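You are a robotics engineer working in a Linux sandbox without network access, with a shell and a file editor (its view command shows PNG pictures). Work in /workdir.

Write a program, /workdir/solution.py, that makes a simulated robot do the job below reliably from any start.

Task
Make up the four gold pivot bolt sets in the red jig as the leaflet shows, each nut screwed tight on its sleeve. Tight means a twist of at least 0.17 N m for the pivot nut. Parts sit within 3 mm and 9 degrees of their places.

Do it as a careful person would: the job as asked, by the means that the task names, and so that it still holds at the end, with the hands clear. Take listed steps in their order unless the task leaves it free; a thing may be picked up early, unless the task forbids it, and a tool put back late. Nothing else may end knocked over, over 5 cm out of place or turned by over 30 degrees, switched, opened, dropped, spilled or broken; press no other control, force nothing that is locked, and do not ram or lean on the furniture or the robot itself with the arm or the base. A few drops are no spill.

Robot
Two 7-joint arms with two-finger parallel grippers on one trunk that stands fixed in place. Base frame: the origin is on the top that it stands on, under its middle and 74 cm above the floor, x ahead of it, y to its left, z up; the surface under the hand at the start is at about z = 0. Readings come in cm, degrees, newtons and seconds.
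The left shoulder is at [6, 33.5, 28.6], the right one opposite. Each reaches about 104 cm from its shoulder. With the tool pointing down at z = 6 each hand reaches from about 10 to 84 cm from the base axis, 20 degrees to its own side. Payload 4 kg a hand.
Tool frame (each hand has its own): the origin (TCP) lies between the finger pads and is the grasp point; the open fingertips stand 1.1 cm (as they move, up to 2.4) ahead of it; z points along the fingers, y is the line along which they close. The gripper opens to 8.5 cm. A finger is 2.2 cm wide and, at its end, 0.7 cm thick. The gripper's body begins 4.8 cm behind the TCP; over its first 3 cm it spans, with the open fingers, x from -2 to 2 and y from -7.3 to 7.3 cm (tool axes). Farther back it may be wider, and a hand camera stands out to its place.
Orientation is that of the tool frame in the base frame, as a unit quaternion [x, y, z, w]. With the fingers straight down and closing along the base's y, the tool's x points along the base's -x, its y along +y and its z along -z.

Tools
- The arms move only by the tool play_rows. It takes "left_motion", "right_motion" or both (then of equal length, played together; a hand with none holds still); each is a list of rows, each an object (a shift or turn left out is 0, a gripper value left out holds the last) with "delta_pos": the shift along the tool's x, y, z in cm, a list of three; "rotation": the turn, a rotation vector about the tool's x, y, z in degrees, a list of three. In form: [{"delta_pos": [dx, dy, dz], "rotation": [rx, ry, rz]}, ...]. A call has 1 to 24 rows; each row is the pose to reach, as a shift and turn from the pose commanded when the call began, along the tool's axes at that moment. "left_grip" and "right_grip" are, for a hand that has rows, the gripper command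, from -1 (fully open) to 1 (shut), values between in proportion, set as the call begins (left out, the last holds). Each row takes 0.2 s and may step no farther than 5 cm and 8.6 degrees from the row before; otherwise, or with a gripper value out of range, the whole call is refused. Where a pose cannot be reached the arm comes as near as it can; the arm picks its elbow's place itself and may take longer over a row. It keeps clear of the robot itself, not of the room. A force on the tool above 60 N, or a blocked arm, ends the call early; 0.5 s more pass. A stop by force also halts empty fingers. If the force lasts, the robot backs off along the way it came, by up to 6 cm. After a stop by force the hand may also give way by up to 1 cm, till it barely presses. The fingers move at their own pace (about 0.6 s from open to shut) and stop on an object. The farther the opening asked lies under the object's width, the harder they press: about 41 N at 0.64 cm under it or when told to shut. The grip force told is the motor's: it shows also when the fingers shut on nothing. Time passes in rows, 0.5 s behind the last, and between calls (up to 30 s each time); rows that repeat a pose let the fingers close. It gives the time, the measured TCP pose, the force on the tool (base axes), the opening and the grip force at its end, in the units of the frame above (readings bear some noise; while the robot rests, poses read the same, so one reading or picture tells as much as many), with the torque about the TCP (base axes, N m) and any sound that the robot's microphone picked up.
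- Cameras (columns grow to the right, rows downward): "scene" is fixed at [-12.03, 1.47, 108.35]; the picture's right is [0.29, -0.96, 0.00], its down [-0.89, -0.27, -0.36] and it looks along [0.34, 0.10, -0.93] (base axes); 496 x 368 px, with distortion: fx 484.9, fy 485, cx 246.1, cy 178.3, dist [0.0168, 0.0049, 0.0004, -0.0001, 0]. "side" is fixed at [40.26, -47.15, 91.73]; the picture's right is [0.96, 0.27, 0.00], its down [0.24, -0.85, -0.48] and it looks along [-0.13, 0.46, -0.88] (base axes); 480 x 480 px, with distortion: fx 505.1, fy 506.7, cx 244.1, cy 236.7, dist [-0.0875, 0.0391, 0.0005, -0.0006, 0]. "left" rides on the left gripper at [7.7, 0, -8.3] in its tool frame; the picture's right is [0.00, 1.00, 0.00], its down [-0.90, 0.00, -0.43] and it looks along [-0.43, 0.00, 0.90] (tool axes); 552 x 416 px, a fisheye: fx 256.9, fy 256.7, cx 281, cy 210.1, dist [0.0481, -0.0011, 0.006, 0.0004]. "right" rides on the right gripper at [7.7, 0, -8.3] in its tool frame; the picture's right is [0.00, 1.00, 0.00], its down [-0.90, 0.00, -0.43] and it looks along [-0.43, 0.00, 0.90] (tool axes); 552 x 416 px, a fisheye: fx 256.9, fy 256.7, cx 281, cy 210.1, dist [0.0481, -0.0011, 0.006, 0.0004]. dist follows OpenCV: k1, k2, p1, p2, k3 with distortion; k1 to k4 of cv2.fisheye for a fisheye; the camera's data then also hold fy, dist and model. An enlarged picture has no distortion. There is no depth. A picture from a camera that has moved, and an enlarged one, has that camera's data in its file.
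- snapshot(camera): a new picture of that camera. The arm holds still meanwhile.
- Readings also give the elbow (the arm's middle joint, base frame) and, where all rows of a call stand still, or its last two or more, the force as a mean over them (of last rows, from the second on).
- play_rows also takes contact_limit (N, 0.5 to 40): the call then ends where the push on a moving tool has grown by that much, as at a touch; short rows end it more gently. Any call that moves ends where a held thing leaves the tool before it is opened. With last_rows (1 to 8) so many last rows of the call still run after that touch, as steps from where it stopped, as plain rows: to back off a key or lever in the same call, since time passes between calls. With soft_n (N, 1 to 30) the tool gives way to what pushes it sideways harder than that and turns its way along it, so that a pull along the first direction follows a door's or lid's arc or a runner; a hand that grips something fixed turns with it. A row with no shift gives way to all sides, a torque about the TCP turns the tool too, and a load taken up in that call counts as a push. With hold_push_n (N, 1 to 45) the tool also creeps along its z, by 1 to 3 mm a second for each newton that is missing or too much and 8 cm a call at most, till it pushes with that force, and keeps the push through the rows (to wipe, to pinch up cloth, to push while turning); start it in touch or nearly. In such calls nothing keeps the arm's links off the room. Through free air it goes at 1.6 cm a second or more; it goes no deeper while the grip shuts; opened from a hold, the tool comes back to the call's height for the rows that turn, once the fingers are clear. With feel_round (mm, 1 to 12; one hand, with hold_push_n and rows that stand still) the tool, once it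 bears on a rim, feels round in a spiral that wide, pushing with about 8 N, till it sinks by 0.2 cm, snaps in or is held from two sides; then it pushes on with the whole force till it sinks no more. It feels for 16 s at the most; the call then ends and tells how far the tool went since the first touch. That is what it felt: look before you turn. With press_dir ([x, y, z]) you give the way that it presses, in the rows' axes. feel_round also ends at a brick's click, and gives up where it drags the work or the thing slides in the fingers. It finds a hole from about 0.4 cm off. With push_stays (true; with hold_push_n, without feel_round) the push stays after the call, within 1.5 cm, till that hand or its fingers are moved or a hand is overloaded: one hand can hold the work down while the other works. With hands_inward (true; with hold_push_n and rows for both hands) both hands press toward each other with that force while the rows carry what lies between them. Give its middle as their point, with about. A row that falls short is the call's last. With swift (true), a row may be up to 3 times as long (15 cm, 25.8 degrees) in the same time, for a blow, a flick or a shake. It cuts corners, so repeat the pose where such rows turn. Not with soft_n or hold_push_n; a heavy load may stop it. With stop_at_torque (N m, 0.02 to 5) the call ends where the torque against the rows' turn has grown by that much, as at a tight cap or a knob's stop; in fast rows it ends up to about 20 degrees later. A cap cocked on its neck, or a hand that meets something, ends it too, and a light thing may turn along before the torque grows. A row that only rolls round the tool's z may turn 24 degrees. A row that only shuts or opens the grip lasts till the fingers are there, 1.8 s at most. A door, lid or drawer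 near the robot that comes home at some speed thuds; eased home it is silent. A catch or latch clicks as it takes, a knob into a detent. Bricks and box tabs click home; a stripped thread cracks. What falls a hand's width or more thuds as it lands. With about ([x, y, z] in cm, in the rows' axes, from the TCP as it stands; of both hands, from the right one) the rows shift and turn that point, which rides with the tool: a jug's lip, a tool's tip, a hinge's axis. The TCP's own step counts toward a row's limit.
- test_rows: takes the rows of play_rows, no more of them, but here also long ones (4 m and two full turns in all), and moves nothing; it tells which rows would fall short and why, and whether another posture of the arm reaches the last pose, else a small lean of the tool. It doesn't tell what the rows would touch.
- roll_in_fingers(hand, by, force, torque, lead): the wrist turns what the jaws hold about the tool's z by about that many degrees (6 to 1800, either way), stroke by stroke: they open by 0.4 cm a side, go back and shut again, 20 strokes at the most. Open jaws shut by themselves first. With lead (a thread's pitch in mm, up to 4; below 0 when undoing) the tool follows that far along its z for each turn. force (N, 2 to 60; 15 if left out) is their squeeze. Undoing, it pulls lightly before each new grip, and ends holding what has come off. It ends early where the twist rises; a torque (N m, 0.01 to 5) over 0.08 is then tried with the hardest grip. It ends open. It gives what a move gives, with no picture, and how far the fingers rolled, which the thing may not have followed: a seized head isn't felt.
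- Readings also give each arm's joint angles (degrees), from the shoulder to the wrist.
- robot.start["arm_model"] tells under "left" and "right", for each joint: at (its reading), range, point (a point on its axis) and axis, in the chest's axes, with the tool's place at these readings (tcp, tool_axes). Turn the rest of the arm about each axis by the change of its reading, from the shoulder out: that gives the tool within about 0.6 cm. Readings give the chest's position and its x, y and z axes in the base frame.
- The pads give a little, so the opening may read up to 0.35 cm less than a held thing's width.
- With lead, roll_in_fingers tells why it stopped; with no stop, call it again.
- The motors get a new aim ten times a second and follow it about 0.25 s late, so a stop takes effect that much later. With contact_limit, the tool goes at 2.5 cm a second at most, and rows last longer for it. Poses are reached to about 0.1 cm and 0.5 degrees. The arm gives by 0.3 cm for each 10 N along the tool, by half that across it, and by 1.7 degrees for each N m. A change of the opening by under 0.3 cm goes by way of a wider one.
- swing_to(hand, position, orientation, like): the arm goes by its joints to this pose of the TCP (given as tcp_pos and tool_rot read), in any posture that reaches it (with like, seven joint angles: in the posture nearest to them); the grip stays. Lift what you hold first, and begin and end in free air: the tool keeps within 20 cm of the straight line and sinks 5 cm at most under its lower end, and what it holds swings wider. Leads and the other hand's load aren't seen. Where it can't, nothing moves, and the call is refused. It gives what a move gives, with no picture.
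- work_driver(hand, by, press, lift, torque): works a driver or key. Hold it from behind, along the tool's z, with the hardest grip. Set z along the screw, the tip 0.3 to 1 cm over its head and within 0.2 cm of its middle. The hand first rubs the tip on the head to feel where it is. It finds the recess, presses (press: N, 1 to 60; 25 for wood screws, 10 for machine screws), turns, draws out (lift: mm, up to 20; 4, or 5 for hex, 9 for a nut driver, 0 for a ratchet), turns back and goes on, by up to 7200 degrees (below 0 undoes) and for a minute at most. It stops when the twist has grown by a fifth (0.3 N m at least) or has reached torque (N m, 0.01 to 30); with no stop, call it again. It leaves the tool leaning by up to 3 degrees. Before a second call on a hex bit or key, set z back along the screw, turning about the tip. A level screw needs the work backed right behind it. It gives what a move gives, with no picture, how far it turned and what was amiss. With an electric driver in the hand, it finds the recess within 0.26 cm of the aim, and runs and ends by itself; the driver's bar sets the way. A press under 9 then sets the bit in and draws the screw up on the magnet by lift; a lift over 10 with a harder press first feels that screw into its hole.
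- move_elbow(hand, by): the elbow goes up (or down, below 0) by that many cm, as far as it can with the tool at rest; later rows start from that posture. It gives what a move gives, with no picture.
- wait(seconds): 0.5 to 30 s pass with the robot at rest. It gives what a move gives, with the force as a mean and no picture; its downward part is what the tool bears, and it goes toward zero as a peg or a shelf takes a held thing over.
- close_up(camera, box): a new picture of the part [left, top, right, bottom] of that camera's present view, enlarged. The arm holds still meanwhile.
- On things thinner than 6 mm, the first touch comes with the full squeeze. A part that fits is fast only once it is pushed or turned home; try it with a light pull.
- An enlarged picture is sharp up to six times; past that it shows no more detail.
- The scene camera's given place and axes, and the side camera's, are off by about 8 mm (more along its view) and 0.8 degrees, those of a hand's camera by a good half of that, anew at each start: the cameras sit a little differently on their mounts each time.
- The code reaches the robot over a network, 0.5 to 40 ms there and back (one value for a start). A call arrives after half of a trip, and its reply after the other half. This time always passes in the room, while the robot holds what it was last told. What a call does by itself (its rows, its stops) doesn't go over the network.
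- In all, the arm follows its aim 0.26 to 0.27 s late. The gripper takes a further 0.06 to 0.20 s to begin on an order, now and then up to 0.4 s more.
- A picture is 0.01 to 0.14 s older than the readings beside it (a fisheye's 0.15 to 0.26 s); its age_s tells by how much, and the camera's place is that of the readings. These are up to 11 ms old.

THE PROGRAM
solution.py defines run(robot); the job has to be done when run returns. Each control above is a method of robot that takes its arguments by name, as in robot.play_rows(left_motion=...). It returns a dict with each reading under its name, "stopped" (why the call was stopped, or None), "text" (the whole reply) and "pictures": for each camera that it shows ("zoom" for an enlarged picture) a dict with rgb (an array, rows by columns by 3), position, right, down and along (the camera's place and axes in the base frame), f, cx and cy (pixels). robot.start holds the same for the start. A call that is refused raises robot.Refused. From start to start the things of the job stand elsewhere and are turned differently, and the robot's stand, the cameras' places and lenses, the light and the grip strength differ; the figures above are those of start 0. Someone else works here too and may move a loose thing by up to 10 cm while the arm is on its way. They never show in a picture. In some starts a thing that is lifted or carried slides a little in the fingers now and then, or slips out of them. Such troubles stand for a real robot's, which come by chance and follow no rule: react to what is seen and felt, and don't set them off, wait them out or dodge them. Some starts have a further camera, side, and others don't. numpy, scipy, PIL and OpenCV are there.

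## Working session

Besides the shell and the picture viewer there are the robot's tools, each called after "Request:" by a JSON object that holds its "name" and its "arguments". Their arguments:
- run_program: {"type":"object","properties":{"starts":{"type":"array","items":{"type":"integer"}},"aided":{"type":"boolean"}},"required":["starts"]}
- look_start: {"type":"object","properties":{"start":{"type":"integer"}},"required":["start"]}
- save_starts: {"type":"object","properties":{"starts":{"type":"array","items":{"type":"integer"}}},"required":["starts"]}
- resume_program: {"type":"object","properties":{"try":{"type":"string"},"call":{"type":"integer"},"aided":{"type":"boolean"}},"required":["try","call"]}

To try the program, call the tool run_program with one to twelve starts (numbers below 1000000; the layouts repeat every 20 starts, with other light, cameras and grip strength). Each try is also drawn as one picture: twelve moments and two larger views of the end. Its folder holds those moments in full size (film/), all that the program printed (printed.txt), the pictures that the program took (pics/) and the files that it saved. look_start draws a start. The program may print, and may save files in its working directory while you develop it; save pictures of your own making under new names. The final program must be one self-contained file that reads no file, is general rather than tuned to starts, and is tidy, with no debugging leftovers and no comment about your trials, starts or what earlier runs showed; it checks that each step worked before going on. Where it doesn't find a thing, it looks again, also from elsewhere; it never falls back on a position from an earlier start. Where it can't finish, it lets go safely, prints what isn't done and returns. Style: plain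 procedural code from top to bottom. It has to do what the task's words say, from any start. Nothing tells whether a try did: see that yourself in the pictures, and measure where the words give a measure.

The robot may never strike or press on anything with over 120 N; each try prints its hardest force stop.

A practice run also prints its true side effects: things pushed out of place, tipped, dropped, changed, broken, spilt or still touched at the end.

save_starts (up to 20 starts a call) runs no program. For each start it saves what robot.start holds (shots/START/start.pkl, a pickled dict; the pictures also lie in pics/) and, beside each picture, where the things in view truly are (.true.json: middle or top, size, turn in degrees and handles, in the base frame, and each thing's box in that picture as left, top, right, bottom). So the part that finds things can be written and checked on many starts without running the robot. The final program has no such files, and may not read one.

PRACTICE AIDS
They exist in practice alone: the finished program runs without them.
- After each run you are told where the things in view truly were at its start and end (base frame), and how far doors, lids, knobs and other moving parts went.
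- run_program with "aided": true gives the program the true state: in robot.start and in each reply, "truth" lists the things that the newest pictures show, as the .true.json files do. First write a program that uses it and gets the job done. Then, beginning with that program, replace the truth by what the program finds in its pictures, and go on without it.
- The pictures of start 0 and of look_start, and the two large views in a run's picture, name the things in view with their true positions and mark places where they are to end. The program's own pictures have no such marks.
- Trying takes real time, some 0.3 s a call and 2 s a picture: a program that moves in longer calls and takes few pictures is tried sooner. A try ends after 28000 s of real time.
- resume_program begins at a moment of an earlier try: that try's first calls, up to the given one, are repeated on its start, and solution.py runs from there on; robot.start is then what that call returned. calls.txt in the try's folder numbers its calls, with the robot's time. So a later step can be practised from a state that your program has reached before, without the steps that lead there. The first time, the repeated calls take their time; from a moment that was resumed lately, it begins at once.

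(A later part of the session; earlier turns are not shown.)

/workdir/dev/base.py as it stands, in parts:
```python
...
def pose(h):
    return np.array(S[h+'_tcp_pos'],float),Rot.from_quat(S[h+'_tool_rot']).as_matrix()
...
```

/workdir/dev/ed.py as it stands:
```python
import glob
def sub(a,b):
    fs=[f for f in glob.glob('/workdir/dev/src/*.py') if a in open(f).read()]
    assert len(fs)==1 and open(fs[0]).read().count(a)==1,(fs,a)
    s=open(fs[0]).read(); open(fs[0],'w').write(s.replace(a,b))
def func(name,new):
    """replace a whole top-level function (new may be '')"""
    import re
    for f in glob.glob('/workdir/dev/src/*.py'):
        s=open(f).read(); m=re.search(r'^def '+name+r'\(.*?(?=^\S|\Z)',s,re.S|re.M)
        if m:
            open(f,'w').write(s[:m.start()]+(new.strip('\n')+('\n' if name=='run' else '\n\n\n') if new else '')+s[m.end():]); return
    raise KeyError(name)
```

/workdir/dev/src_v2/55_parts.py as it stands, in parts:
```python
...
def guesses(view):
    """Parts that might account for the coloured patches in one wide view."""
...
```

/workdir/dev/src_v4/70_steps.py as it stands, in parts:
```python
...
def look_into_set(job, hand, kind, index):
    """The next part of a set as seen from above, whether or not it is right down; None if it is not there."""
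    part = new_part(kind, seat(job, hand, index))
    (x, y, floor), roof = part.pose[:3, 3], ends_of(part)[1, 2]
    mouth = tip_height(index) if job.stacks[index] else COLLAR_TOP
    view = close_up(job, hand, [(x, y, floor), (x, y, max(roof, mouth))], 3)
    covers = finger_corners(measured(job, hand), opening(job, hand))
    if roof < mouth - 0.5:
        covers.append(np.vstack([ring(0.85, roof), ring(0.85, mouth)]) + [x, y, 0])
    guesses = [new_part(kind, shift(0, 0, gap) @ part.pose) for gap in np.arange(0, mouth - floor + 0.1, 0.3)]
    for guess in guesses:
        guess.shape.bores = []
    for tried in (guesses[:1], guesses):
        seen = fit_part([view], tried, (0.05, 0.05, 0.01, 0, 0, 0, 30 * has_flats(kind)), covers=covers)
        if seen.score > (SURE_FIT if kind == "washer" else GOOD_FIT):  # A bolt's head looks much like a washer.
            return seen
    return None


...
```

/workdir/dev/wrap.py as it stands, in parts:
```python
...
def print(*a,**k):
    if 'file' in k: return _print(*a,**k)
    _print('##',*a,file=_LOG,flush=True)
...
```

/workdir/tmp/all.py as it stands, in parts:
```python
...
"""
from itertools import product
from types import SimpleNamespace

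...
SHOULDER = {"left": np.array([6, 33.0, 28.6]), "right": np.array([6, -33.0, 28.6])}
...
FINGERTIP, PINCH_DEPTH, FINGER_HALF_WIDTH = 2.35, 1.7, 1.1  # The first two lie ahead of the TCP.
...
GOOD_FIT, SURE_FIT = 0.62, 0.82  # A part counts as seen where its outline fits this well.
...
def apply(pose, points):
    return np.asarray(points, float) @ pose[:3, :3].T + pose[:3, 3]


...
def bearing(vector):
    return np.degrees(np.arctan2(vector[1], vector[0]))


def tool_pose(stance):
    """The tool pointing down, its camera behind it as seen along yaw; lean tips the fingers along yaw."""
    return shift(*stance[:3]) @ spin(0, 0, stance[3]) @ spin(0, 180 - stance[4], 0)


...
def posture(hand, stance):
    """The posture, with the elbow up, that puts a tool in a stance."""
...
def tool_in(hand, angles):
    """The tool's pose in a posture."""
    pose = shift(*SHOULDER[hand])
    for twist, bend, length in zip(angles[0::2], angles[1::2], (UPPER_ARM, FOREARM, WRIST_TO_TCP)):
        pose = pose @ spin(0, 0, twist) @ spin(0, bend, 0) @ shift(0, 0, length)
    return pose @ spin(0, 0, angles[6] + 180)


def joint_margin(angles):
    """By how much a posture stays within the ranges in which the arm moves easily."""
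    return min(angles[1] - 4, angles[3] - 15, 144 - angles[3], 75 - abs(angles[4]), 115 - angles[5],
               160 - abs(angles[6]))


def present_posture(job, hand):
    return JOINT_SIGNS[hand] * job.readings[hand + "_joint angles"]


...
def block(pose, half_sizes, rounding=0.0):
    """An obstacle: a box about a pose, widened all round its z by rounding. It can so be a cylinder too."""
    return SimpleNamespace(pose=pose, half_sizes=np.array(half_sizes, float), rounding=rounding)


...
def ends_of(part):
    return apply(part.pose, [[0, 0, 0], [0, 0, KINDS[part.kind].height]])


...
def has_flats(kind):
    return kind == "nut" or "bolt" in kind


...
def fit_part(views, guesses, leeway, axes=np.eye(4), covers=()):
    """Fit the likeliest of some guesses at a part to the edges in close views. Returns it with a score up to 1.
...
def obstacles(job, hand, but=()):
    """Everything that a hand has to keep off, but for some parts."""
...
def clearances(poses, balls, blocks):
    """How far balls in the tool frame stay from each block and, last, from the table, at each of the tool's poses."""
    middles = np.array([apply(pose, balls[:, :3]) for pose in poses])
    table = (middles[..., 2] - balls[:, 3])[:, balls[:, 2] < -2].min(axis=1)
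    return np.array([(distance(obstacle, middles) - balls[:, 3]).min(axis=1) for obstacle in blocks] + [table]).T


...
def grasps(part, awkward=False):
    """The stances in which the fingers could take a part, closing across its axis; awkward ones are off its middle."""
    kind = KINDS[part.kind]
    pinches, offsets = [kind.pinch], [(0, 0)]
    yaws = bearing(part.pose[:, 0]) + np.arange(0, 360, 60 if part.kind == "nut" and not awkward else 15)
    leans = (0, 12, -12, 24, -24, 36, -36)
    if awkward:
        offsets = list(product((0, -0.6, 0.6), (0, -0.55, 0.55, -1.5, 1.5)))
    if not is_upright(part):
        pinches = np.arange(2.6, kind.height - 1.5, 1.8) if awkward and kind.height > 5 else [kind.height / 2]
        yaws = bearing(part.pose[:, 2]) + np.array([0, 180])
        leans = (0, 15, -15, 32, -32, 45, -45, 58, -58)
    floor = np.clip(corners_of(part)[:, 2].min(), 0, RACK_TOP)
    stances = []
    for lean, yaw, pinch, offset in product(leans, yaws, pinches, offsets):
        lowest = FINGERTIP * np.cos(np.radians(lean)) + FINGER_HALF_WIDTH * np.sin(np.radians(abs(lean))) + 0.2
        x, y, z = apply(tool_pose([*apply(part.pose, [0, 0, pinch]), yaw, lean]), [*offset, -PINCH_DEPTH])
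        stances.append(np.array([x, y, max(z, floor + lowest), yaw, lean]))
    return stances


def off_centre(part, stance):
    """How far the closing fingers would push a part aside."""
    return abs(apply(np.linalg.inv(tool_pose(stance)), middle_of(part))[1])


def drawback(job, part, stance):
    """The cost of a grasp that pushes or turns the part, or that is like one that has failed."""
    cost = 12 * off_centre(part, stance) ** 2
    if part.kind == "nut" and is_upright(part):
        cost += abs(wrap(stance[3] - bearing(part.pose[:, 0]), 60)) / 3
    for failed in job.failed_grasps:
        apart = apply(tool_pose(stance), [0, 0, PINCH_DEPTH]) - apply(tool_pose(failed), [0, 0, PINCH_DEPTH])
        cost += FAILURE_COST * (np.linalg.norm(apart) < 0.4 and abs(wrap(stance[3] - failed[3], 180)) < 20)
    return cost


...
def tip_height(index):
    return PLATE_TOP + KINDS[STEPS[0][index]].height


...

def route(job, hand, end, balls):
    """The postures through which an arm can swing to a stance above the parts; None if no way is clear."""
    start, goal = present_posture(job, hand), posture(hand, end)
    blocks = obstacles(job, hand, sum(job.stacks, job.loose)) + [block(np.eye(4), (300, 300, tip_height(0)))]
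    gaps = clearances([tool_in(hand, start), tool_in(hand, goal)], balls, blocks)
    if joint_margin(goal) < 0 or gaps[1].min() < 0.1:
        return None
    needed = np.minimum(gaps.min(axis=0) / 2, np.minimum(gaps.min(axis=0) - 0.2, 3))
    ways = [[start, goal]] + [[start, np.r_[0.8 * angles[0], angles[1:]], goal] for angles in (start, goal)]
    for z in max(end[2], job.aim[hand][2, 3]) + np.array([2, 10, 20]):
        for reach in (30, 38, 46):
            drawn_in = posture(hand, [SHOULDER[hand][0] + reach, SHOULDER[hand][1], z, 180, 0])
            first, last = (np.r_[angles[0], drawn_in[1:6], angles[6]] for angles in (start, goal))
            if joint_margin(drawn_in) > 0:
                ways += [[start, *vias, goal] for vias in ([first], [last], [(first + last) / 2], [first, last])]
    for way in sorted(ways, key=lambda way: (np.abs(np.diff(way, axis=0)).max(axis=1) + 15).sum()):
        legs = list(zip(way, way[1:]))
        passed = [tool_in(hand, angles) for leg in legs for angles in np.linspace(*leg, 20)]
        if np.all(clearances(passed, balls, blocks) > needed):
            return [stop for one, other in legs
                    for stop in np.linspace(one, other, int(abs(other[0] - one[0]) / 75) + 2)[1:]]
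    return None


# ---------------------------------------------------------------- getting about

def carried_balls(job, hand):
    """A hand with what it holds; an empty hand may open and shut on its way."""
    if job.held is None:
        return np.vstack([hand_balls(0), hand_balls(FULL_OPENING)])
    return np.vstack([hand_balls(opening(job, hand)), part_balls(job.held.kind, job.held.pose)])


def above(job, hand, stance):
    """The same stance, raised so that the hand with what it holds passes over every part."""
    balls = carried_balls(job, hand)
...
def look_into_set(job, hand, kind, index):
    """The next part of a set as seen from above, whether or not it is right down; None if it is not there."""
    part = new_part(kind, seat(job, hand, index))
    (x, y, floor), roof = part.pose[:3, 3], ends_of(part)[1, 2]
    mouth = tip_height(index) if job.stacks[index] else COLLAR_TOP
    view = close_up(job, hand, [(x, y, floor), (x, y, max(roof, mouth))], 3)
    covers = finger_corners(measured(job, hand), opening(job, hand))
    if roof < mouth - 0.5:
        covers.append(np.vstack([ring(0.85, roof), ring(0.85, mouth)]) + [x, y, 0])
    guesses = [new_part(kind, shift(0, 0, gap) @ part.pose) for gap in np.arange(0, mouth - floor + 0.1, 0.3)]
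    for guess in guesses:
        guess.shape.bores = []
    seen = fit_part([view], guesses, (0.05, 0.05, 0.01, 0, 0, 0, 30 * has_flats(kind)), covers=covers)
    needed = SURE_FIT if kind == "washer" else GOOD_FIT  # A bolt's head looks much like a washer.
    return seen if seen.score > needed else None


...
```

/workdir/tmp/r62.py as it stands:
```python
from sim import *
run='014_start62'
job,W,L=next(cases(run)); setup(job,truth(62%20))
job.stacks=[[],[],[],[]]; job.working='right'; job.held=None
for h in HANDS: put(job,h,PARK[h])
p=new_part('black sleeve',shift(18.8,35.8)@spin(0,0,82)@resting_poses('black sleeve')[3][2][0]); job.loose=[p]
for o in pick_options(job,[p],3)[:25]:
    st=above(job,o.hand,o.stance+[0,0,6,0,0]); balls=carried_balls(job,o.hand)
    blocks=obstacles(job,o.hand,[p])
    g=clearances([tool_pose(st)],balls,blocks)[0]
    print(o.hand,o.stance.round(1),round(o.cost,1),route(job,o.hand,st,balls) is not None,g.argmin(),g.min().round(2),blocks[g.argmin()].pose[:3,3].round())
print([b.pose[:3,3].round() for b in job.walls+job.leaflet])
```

```bash
cd /workdir/dev; export OMP_NUM_THREADS=1 OPENBLAS_NUM_THREADS=1 OPENCV_FOR_THREADS_NUM=1; python3 - <<'E'
from ed import *
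sub("""    seen = fit_part([view], guesses, (0.05, 0.05, 0.01, 0, 0, 0, 30 * has_flats(kind)), covers=covers)
    needed = SURE_FIT if kind == "washer" else GOOD_FIT  # A bolt's head looks much like a washer.
    return seen if seen.score > needed else None
""","""    for tried in (guesses[:1], guesses):
        seen = fit_part([view], tried, (0.05, 0.05, 0.01, 0, 0, 0, 30 * has_flats(kind)), covers=covers)
        if seen.score > SURE_FIT:
            return seen
    return seen if seen.score > GOOD_FIT and kind != "washer" else None  # A bolt's head looks much like a washer.
""")
sub('''from itertools import product
''','''from functools import cache
from itertools import product
''')
func('route','''def route(job, hand, end, balls):
    """The postures through which an arm can swing to a stance above the parts; None if no way is clear.

    On its way the arm may be drawn in and raised, and it may leave or reach a place at its side from the front.
    """
    start, goal = present_posture(job, hand), posture(hand, end)
    blocks = obstacles(job, hand, sum(job.stacks, job.loose)) + [block(np.eye(4), (300, 300, tip_height(0)))]
    gaps = clearances([tool_in(hand, start), tool_in(hand, goal)], balls, blocks)
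    if joint_margin(goal) < 0 or gaps[1].min() < 0.1:
        return None
    needed = np.minimum(gaps.min(axis=0) / 2, np.minimum(gaps.min(axis=0) - 0.2, 3))

    @cache
    def is_clear(one, other):
        passed = [tool_in(hand, angles) for angles in np.linspace(one, other, 20)]
        return np.all(clearances(passed, balls, blocks) > needed)

    def ways_out(angles):
        return [[angles]] + [[angles, np.r_[0.8 * angles[0], angles[1:]]]] * int(abs(angles[0]) > 50)

    heights = max(end[2], job.aim[hand][2, 3]) + np.array([2, 10, 20])
    drawn_in = [posture(hand, [*SHOULDER[hand][:2] + [reach, 0], z, 180, 0]) for z in heights for reach in (30, 38, 46)]
    ways = []
    for head, tail in product(ways_out(start), ways_out(goal)):
        ways.append(head + tail[::-1])
        for angles in [angles for angles in drawn_in if joint_margin(angles) > 0]:
            first, last = (np.r_[near[0], angles[1:6], near[6]] for near in (head[-1], tail[-1]))
            ways += [head + vias + tail[::-1] for vias in ([first], [last], [(first + last) / 2], [first, last])]
    for way in sorted(ways, key=lambda way: (np.abs(np.diff(way, axis=0)).max(axis=1) + 15).sum()):
        legs = list(zip(way, way[1:]))
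        if all(is_clear(tuple(one), tuple(other)) for one, other in legs):
            return [stop for one, other in legs
                    for stop in np.linspace(one, other, int(abs(other[0] - one[0]) / 75) + 2)[1:]]
    return None
''')
sub("""    pinches, offsets = [kind.pinch], [(0, 0)]
""","""    pinches, offsets, lifts = [kind.pinch], [(0, 0)], [0]
""")
sub("""        yaws = bearing(part.pose[:, 2]) + np.array([0, 180])
""","""        lifts = (0, 0.4) if awkward else lifts
        yaws = bearing(part.pose[:, 2]) + np.array([0, 180])
""")
sub("for lean, yaw, pinch, offset in product(leans, yaws, pinches, offsets):","for lean, yaw, pinch, offset, lift in product(leans, yaws, pinches, offsets, lifts):")
sub("max(z, floor + lowest), yaw, lean]))","max(z, floor + lowest) + lift, yaw, lean]))")
sub('''    """The cost of a grasp that pushes or turns the part, or that is like one that has failed."""
    cost = 12 * off_centre(part, stance) ** 2
''','''    """The cost of a grasp that pushes, turns or barely reaches the part, or that is like one that has failed."""
    depth = apply(np.linalg.inv(tool_pose(stance)), ends_of(part))[:, 2].min()
    cost = 12 * off_centre(part, stance) ** 2 + 70 * max(depth - PINCH_DEPTH - 0.2, 0) ** 2
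''')
E
python3 --version; cd ../tmp; python3 r62.py; (N=20 timeout 550 python3 sim2.py 010_start21 010_start23 010_start24 > s2a.txt 2>&1 &  N=20 SEED=1 timeout 550 python3 sim2.py 010_start26 010_start27 012_start32 > s2b.txt 2>&1; wait); cat s2a.txt s2b.txt
```

```text
Python 3.13.15
right [ 18.8  35.8   3.  262.    0. ] 58.4 False 33 0.22 [ 6. 33. 29.]
[array([118.,  -4.,   0.]), array([ 29., 107.,   0.]), array([56., -4., 13.]), array([57., -4.,  0.]), array([62., -4.,  0.])]
010_start21 20 20
23 nut in jig frame [ 25.3 -24.9   1.2] [ 0.53 -0.85  0.  ] against [ 9.8 21.2  0.6] 0.0 ['NOPICK'] 1
23 nut in jig frame [-21.6 -34.6   1.2] [-0.38  0.92  0.  ] against [ 0.  0. 12.] 5.0 ['NOPICK'] 1
23 nut in jig frame [-22.6 -30.5   1.2] [ 0.06 -1.    0.  ] against [ 0.  0. 12.] 5.0 ['NOPICK'] 1
010_start23 17 20
24 long bolt in jig frame [-21.3  40.3   1. ] [ 0.09  0.99 -0.05] against [ 0.  0. 12.] 5.0 ['NOPICK'] 1
24 white sleeve in jig frame [-23.1 -33.    1.3] [0.63 0.77 0.  ] against [ 0.  0. 12.] 5.0 ['NOPICK'] 1
24 short bolt in jig frame [-27.8   4.2   1. ] [-0.27 -0.96 -0.07] against [0. 0. 9.] 5.2 ['NOPICK'] 1
010_start24 17 20
010_start26 20 20
010_start27 20 20
32 long bolt in jig frame [ 1.3 15.6  1. ] [-1.    0.01 -0.05] against [ 1.2 15.3  1.1] 0.0 ['r32/0.0', 'NOSPOT'] 4
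32 nut in jig frame [-30.1  -0.8   1.2] [ 0.16 -0.99  0.  ] against [0. 0. 9.] 5.2 ['NOPICK'] 1
012_start32 18 20
```

```bash
cd /workdir/tmp; export OMP_NUM_THREADS=1 OPENBLAS_NUM_THREADS=1 OPENCV_FOR_THREADS_NUM=1; cat >> r62.py <<'E'
goal=posture('right',st); print(goal)
for f in (1,.98,.95,.9,.85,.8):
    a=np.r_[f*goal[0],goal[1:]]; g=clearances([tool_in('right',a)],balls,blocks)[0]; print(f,tool_in('right',a)[:3,3].round(1),g.argmin(),g.min().round(2))
E
python3 r62.py
```

```text
right [ 18.8  35.8   3.  262.    0. ] 58.4 False 33 0.22 [ 6. 33. 29.]
[array([118.,  -4.,   0.]), array([ 29., 107.,   0.]), array([56., -4., 13.]), array([57., -4.,  0.]), array([62., -4.,  0.])]
[79.461 66.411  0.    23.037 -0.    90.552 -2.539]
1 [18.8 35.8 14.8] 33 0.22
0.98 [20.7 35.4 14.8] 33 1.88
0.95 [23.5 34.7 14.8] 33 4.49
0.9 [28.2 33.4 14.8] 38 -0.12
0.85 [32.7 31.7 14.8] 38 -4.73
0.8 [37.2 29.7 14.8] 38 -8.7
```

```bash
cd /workdir/dev; export OMP_NUM_THREADS=1 OPENBLAS_NUM_THREADS=1 OPENCV_FOR_THREADS_NUM=1; python3 - <<'E'
from ed import *
sub("""        return [[angles]] + [[angles, np.r_[0.8 * angles[0], angles[1:]]]] * int(abs(angles[0]) > 50)
""","""        roundabout = [angles, np.r_[0.95 * angles[0], angles[1:]]]
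        return [[angles], roundabout] if abs(angles[0]) > 50 else [[angles]]
""")
E
cd ../tmp; python3 r62.py | head -3; (N=25 timeout 550 python3 sim.py 010_start21 010_start23 010_start24 009_start20 009_start22 > s2a.txt 2>&1 &  N=25 SEED=1 timeout 550 python3 sim.py 010_start26 010_start27 012_start32 010_start28 009_start25 > s2b.txt 2>&1; wait); cat s2a.txt s2b.txt
```

```text
right [ 18.8  35.8   3.  262.    0. ] 58.4 True 33 0.22 [ 6. 33. 29.]
[array([118.,  -4.,   0.]), array([ 29., 107.,   0.]), array([56., -4., 13.]), array([57., -4.,  0.]), array([62., -4.,  0.])]
[79.461 66.411  0.    23.037 -0.    90.552 -2.539]
21 nut [41.3  0.1  1.2] [-0.78 -0.62  0.  ] ['r0/0.0', 'r32/0.0', 'r0/0.0'] 1
21 short bolt [20.3 -2.3  1. ] [-0.82  0.56 -0.07] ['r0/0.0', 'r32/0.0', 'r0/0.0'] 2
21 short bolt [29.2 23.4  1. ] [ 0.96  0.27 -0.07] ['r-15/0.0', 'l45/0.0', 'l0/0.0'] 2
21 nut [ 21.4 -19.5   1.2] [0.5  0.87 0.  ] ['l0/0.0', 'r32/0.0', 'r0/0.0'] 1
010_start21 25 25
23 black sleeve [27.1 46.5  1.3] [0.34 0.94 0.  ] ['l0/0.0', 'l32/0.0', 'l0/0.0'] 2
23 long bolt [47.6 18.7  1. ] [ 0.25 -0.97 -0.05] ['l0/0.0', 'l32/0.0', 'l0/0.0'] 6
23 short bolt [41.6 17.1  1. ] [-0.48  0.87 -0.07] ['l0/0.0', 'r45/0.0', 'r0/0.0'] 2
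23 short bolt [41.4 17.   1. ] [ 0.97  0.25 -0.07] ['l0/0.0', 'l32/0.0', 'l0/0.0'] 1
23 short bolt [28.1 23.3  1. ] [ 0.52 -0.85 -0.07] ['r0/0.0', 'l32/0.0', 'l0/0.0'] 2
010_start23 25 25
24 white sleeve [26.5 -5.1  1.3] [-1.    0.08  0.  ] ['l15/0.0', 'l32/0.0', 'l0/0.0'] 2
24 short bolt [24.3 -6.2  1. ] [ 0.77 -0.64 -0.07] ['r15/0.0', 'l32/0.0', 'l0/0.0'] 1
24 long bolt [21.5 36.7  1. ] [ 0.41  0.91 -0.05] ['r-32/0.0', 'r32/0.0', 'r0/0.0'] 2
010_start24 25 25
20 short bolt [35.6 17.   1. ] [ 0.35 -0.94 -0.07] ['l0/0.0', 'l32/0.0', 'l0/0.0'] 2
20 nut [ 10.3 -13.8   1.2] [-0.59 -0.81  0.  ] ['r32/0.0', 'l0/0.0', 'r0/0.0'] 1
20 black sleeve [40.3  8.5  1.3] [-0.91 -0.4   0.  ] ['r0/0.0', 'l32/0.0', 'l0/0.0'] 2
20 long bolt [27.8 33.4  1. ] [ 0.31  0.95 -0.05] ['r-32/0.0', 'r-32/0.0', 'r0/0.0'] 2
009_start20 25 25
22 short bolt [12.3  5.   1. ] [ 0.83 -0.55 -0.07] ['l15/0.0', 'l32/0.0', 'l0/0.0'] 1
22 short bolt [9.  5.2 1. ] [-0.99  0.15 -0.07] ['r15/0.0', 'r32/0.0', 'r0/0.0'] 4
22 short bolt [17.8  1.8  1. ] [ 0.59 -0.81 -0.07] ['r15/0.0', 'r32/0.0', 'r0/0.0'] 1
009_start22 25 25
26 long bolt [37.  38.7  1. ] [-0.36 -0.93 -0.05] ['l0/0.0', 'r-32/0.0', 'r0/0.0'] 1
26 white sleeve [ 28.2 -19.5   1.3] [-0.01 -1.    0.  ] ['l0/0.0', 'l32/0.0', 'l0/0.0'] 2
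26 long bolt [45.7  4.4  1. ] [-0.33  0.94 -0.05] ['l0/0.0', 'r32/0.0', 'r0/0.0'] 1
26 short bolt [45.1 25.5  1. ] [-0.9  -0.43 -0.07] ['l0/0.0', 'r32/0.0', 'r0/0.0'] 1
010_start26 25 25
27 short bolt [45.6  2.9  1. ] [ 0.85 -0.52 -0.07] ['l0/0.0', 'l32/0.0', 'l0/0.0'] 1
27 short bolt [47.6  3.6  1. ] [-0.26 -0.96 -0.07] ['r0/0.0', 'l45/0.0', 'l0/0.0'] 2
27 short bolt [47.2  1.1  1. ] [ 0.11  0.99 -0.07] ['r0/0.0', 'l45/0.0', 'l0/0.0'] 2
010_start27 25 25
32 long bolt [23.3 52.7  1. ] [-0.65  0.76 -0.05] ['l0/0.0', 'r32/0.0', 'r0/0.0'] 2
32 white sleeve [ 7.5 -1.1  1.3] [-0.29  0.96  0.  ] ['NOPICK'] 1
32 nut [ 19.  -44.    1.2] [-0.97  0.24  0.  ] ['r15/0.0', 'r32/0.0', 'r0/0.0'] 1
32 long bolt [35.1 30.7  1. ] [-0.76  0.65 -0.05] ['l0/0.0', 'r32/0.0', 'r0/0.0'] 2
32 white sleeve [39.4  3.4  1.3] [ 0.53 -0.85  0.  ] ['NOPICK'] 1
012_start32 23 25
28 short bolt [25.5 21.5  1. ] [-0.53  0.85 -0.07] ['r0/0.0', 'r45/0.0', 'r0/0.0'] 1
28 long bolt [22.5 23.2  1. ] [-0.97  0.23 -0.05] ['r0/0.0', 'r-45/0.0', 'r0/0.0'] 1
28 white sleeve [35.4 -7.5  1.3] [ 0.95 -0.3   0.  ] ['l0/0.0', 'r45/0.0', 'r0/0.0'] 3
28 black sleeve [32.  40.3  1.3] [-0.33  0.95  0.  ] ['l15/0.0', 'l32/0.0', 'r0/0.0'] 4
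28 white sleeve [ 25.1 -15.6   1.3] [-0.56  0.83  0.  ] ['l0/0.0', 'r45/0.0', 'r0/0.0'] 2
28 black sleeve [31.4 45.8  1.3] [-0.97 -0.26  0.  ] ['l0/0.0', 'r32/0.0', 'r0/0.0'] 2
010_start28 25 25
25 black sleeve [31.  14.2  1.3] [-0.99  0.1   0.  ] ['r0/0.0', 'r32/0.0', 'r0/0.0'] 2
25 white sleeve [ 42.4 -41.9   1.3] [ 0.99 -0.16  0.  ] ['r0/0.0', 'l32/0.0', 'l0/0.0'] 2
25 long bolt [16.5  2.4  1. ] [ 0.12 -0.99 -0.05] ['r15/0.0', 'l-32/0.0', 'r0/0.0'] 1
25 black sleeve [35.1 16.6  1.2] [-1.    0.03  0.  ] ['l0/0.0', 'r32/0.0', 'r0/0.0'] 3
25 nut [ 46.4 -21.1   1.2] [ 0.9  -0.44  0.  ] ['r15/0.0', 'r32/0.0', 'r0/0.0'] 2
009_start25 25 25
```

```bash
cd /workdir; dev/build; grep -c INJECTED solution.py
```

```text
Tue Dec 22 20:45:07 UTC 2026
0
```

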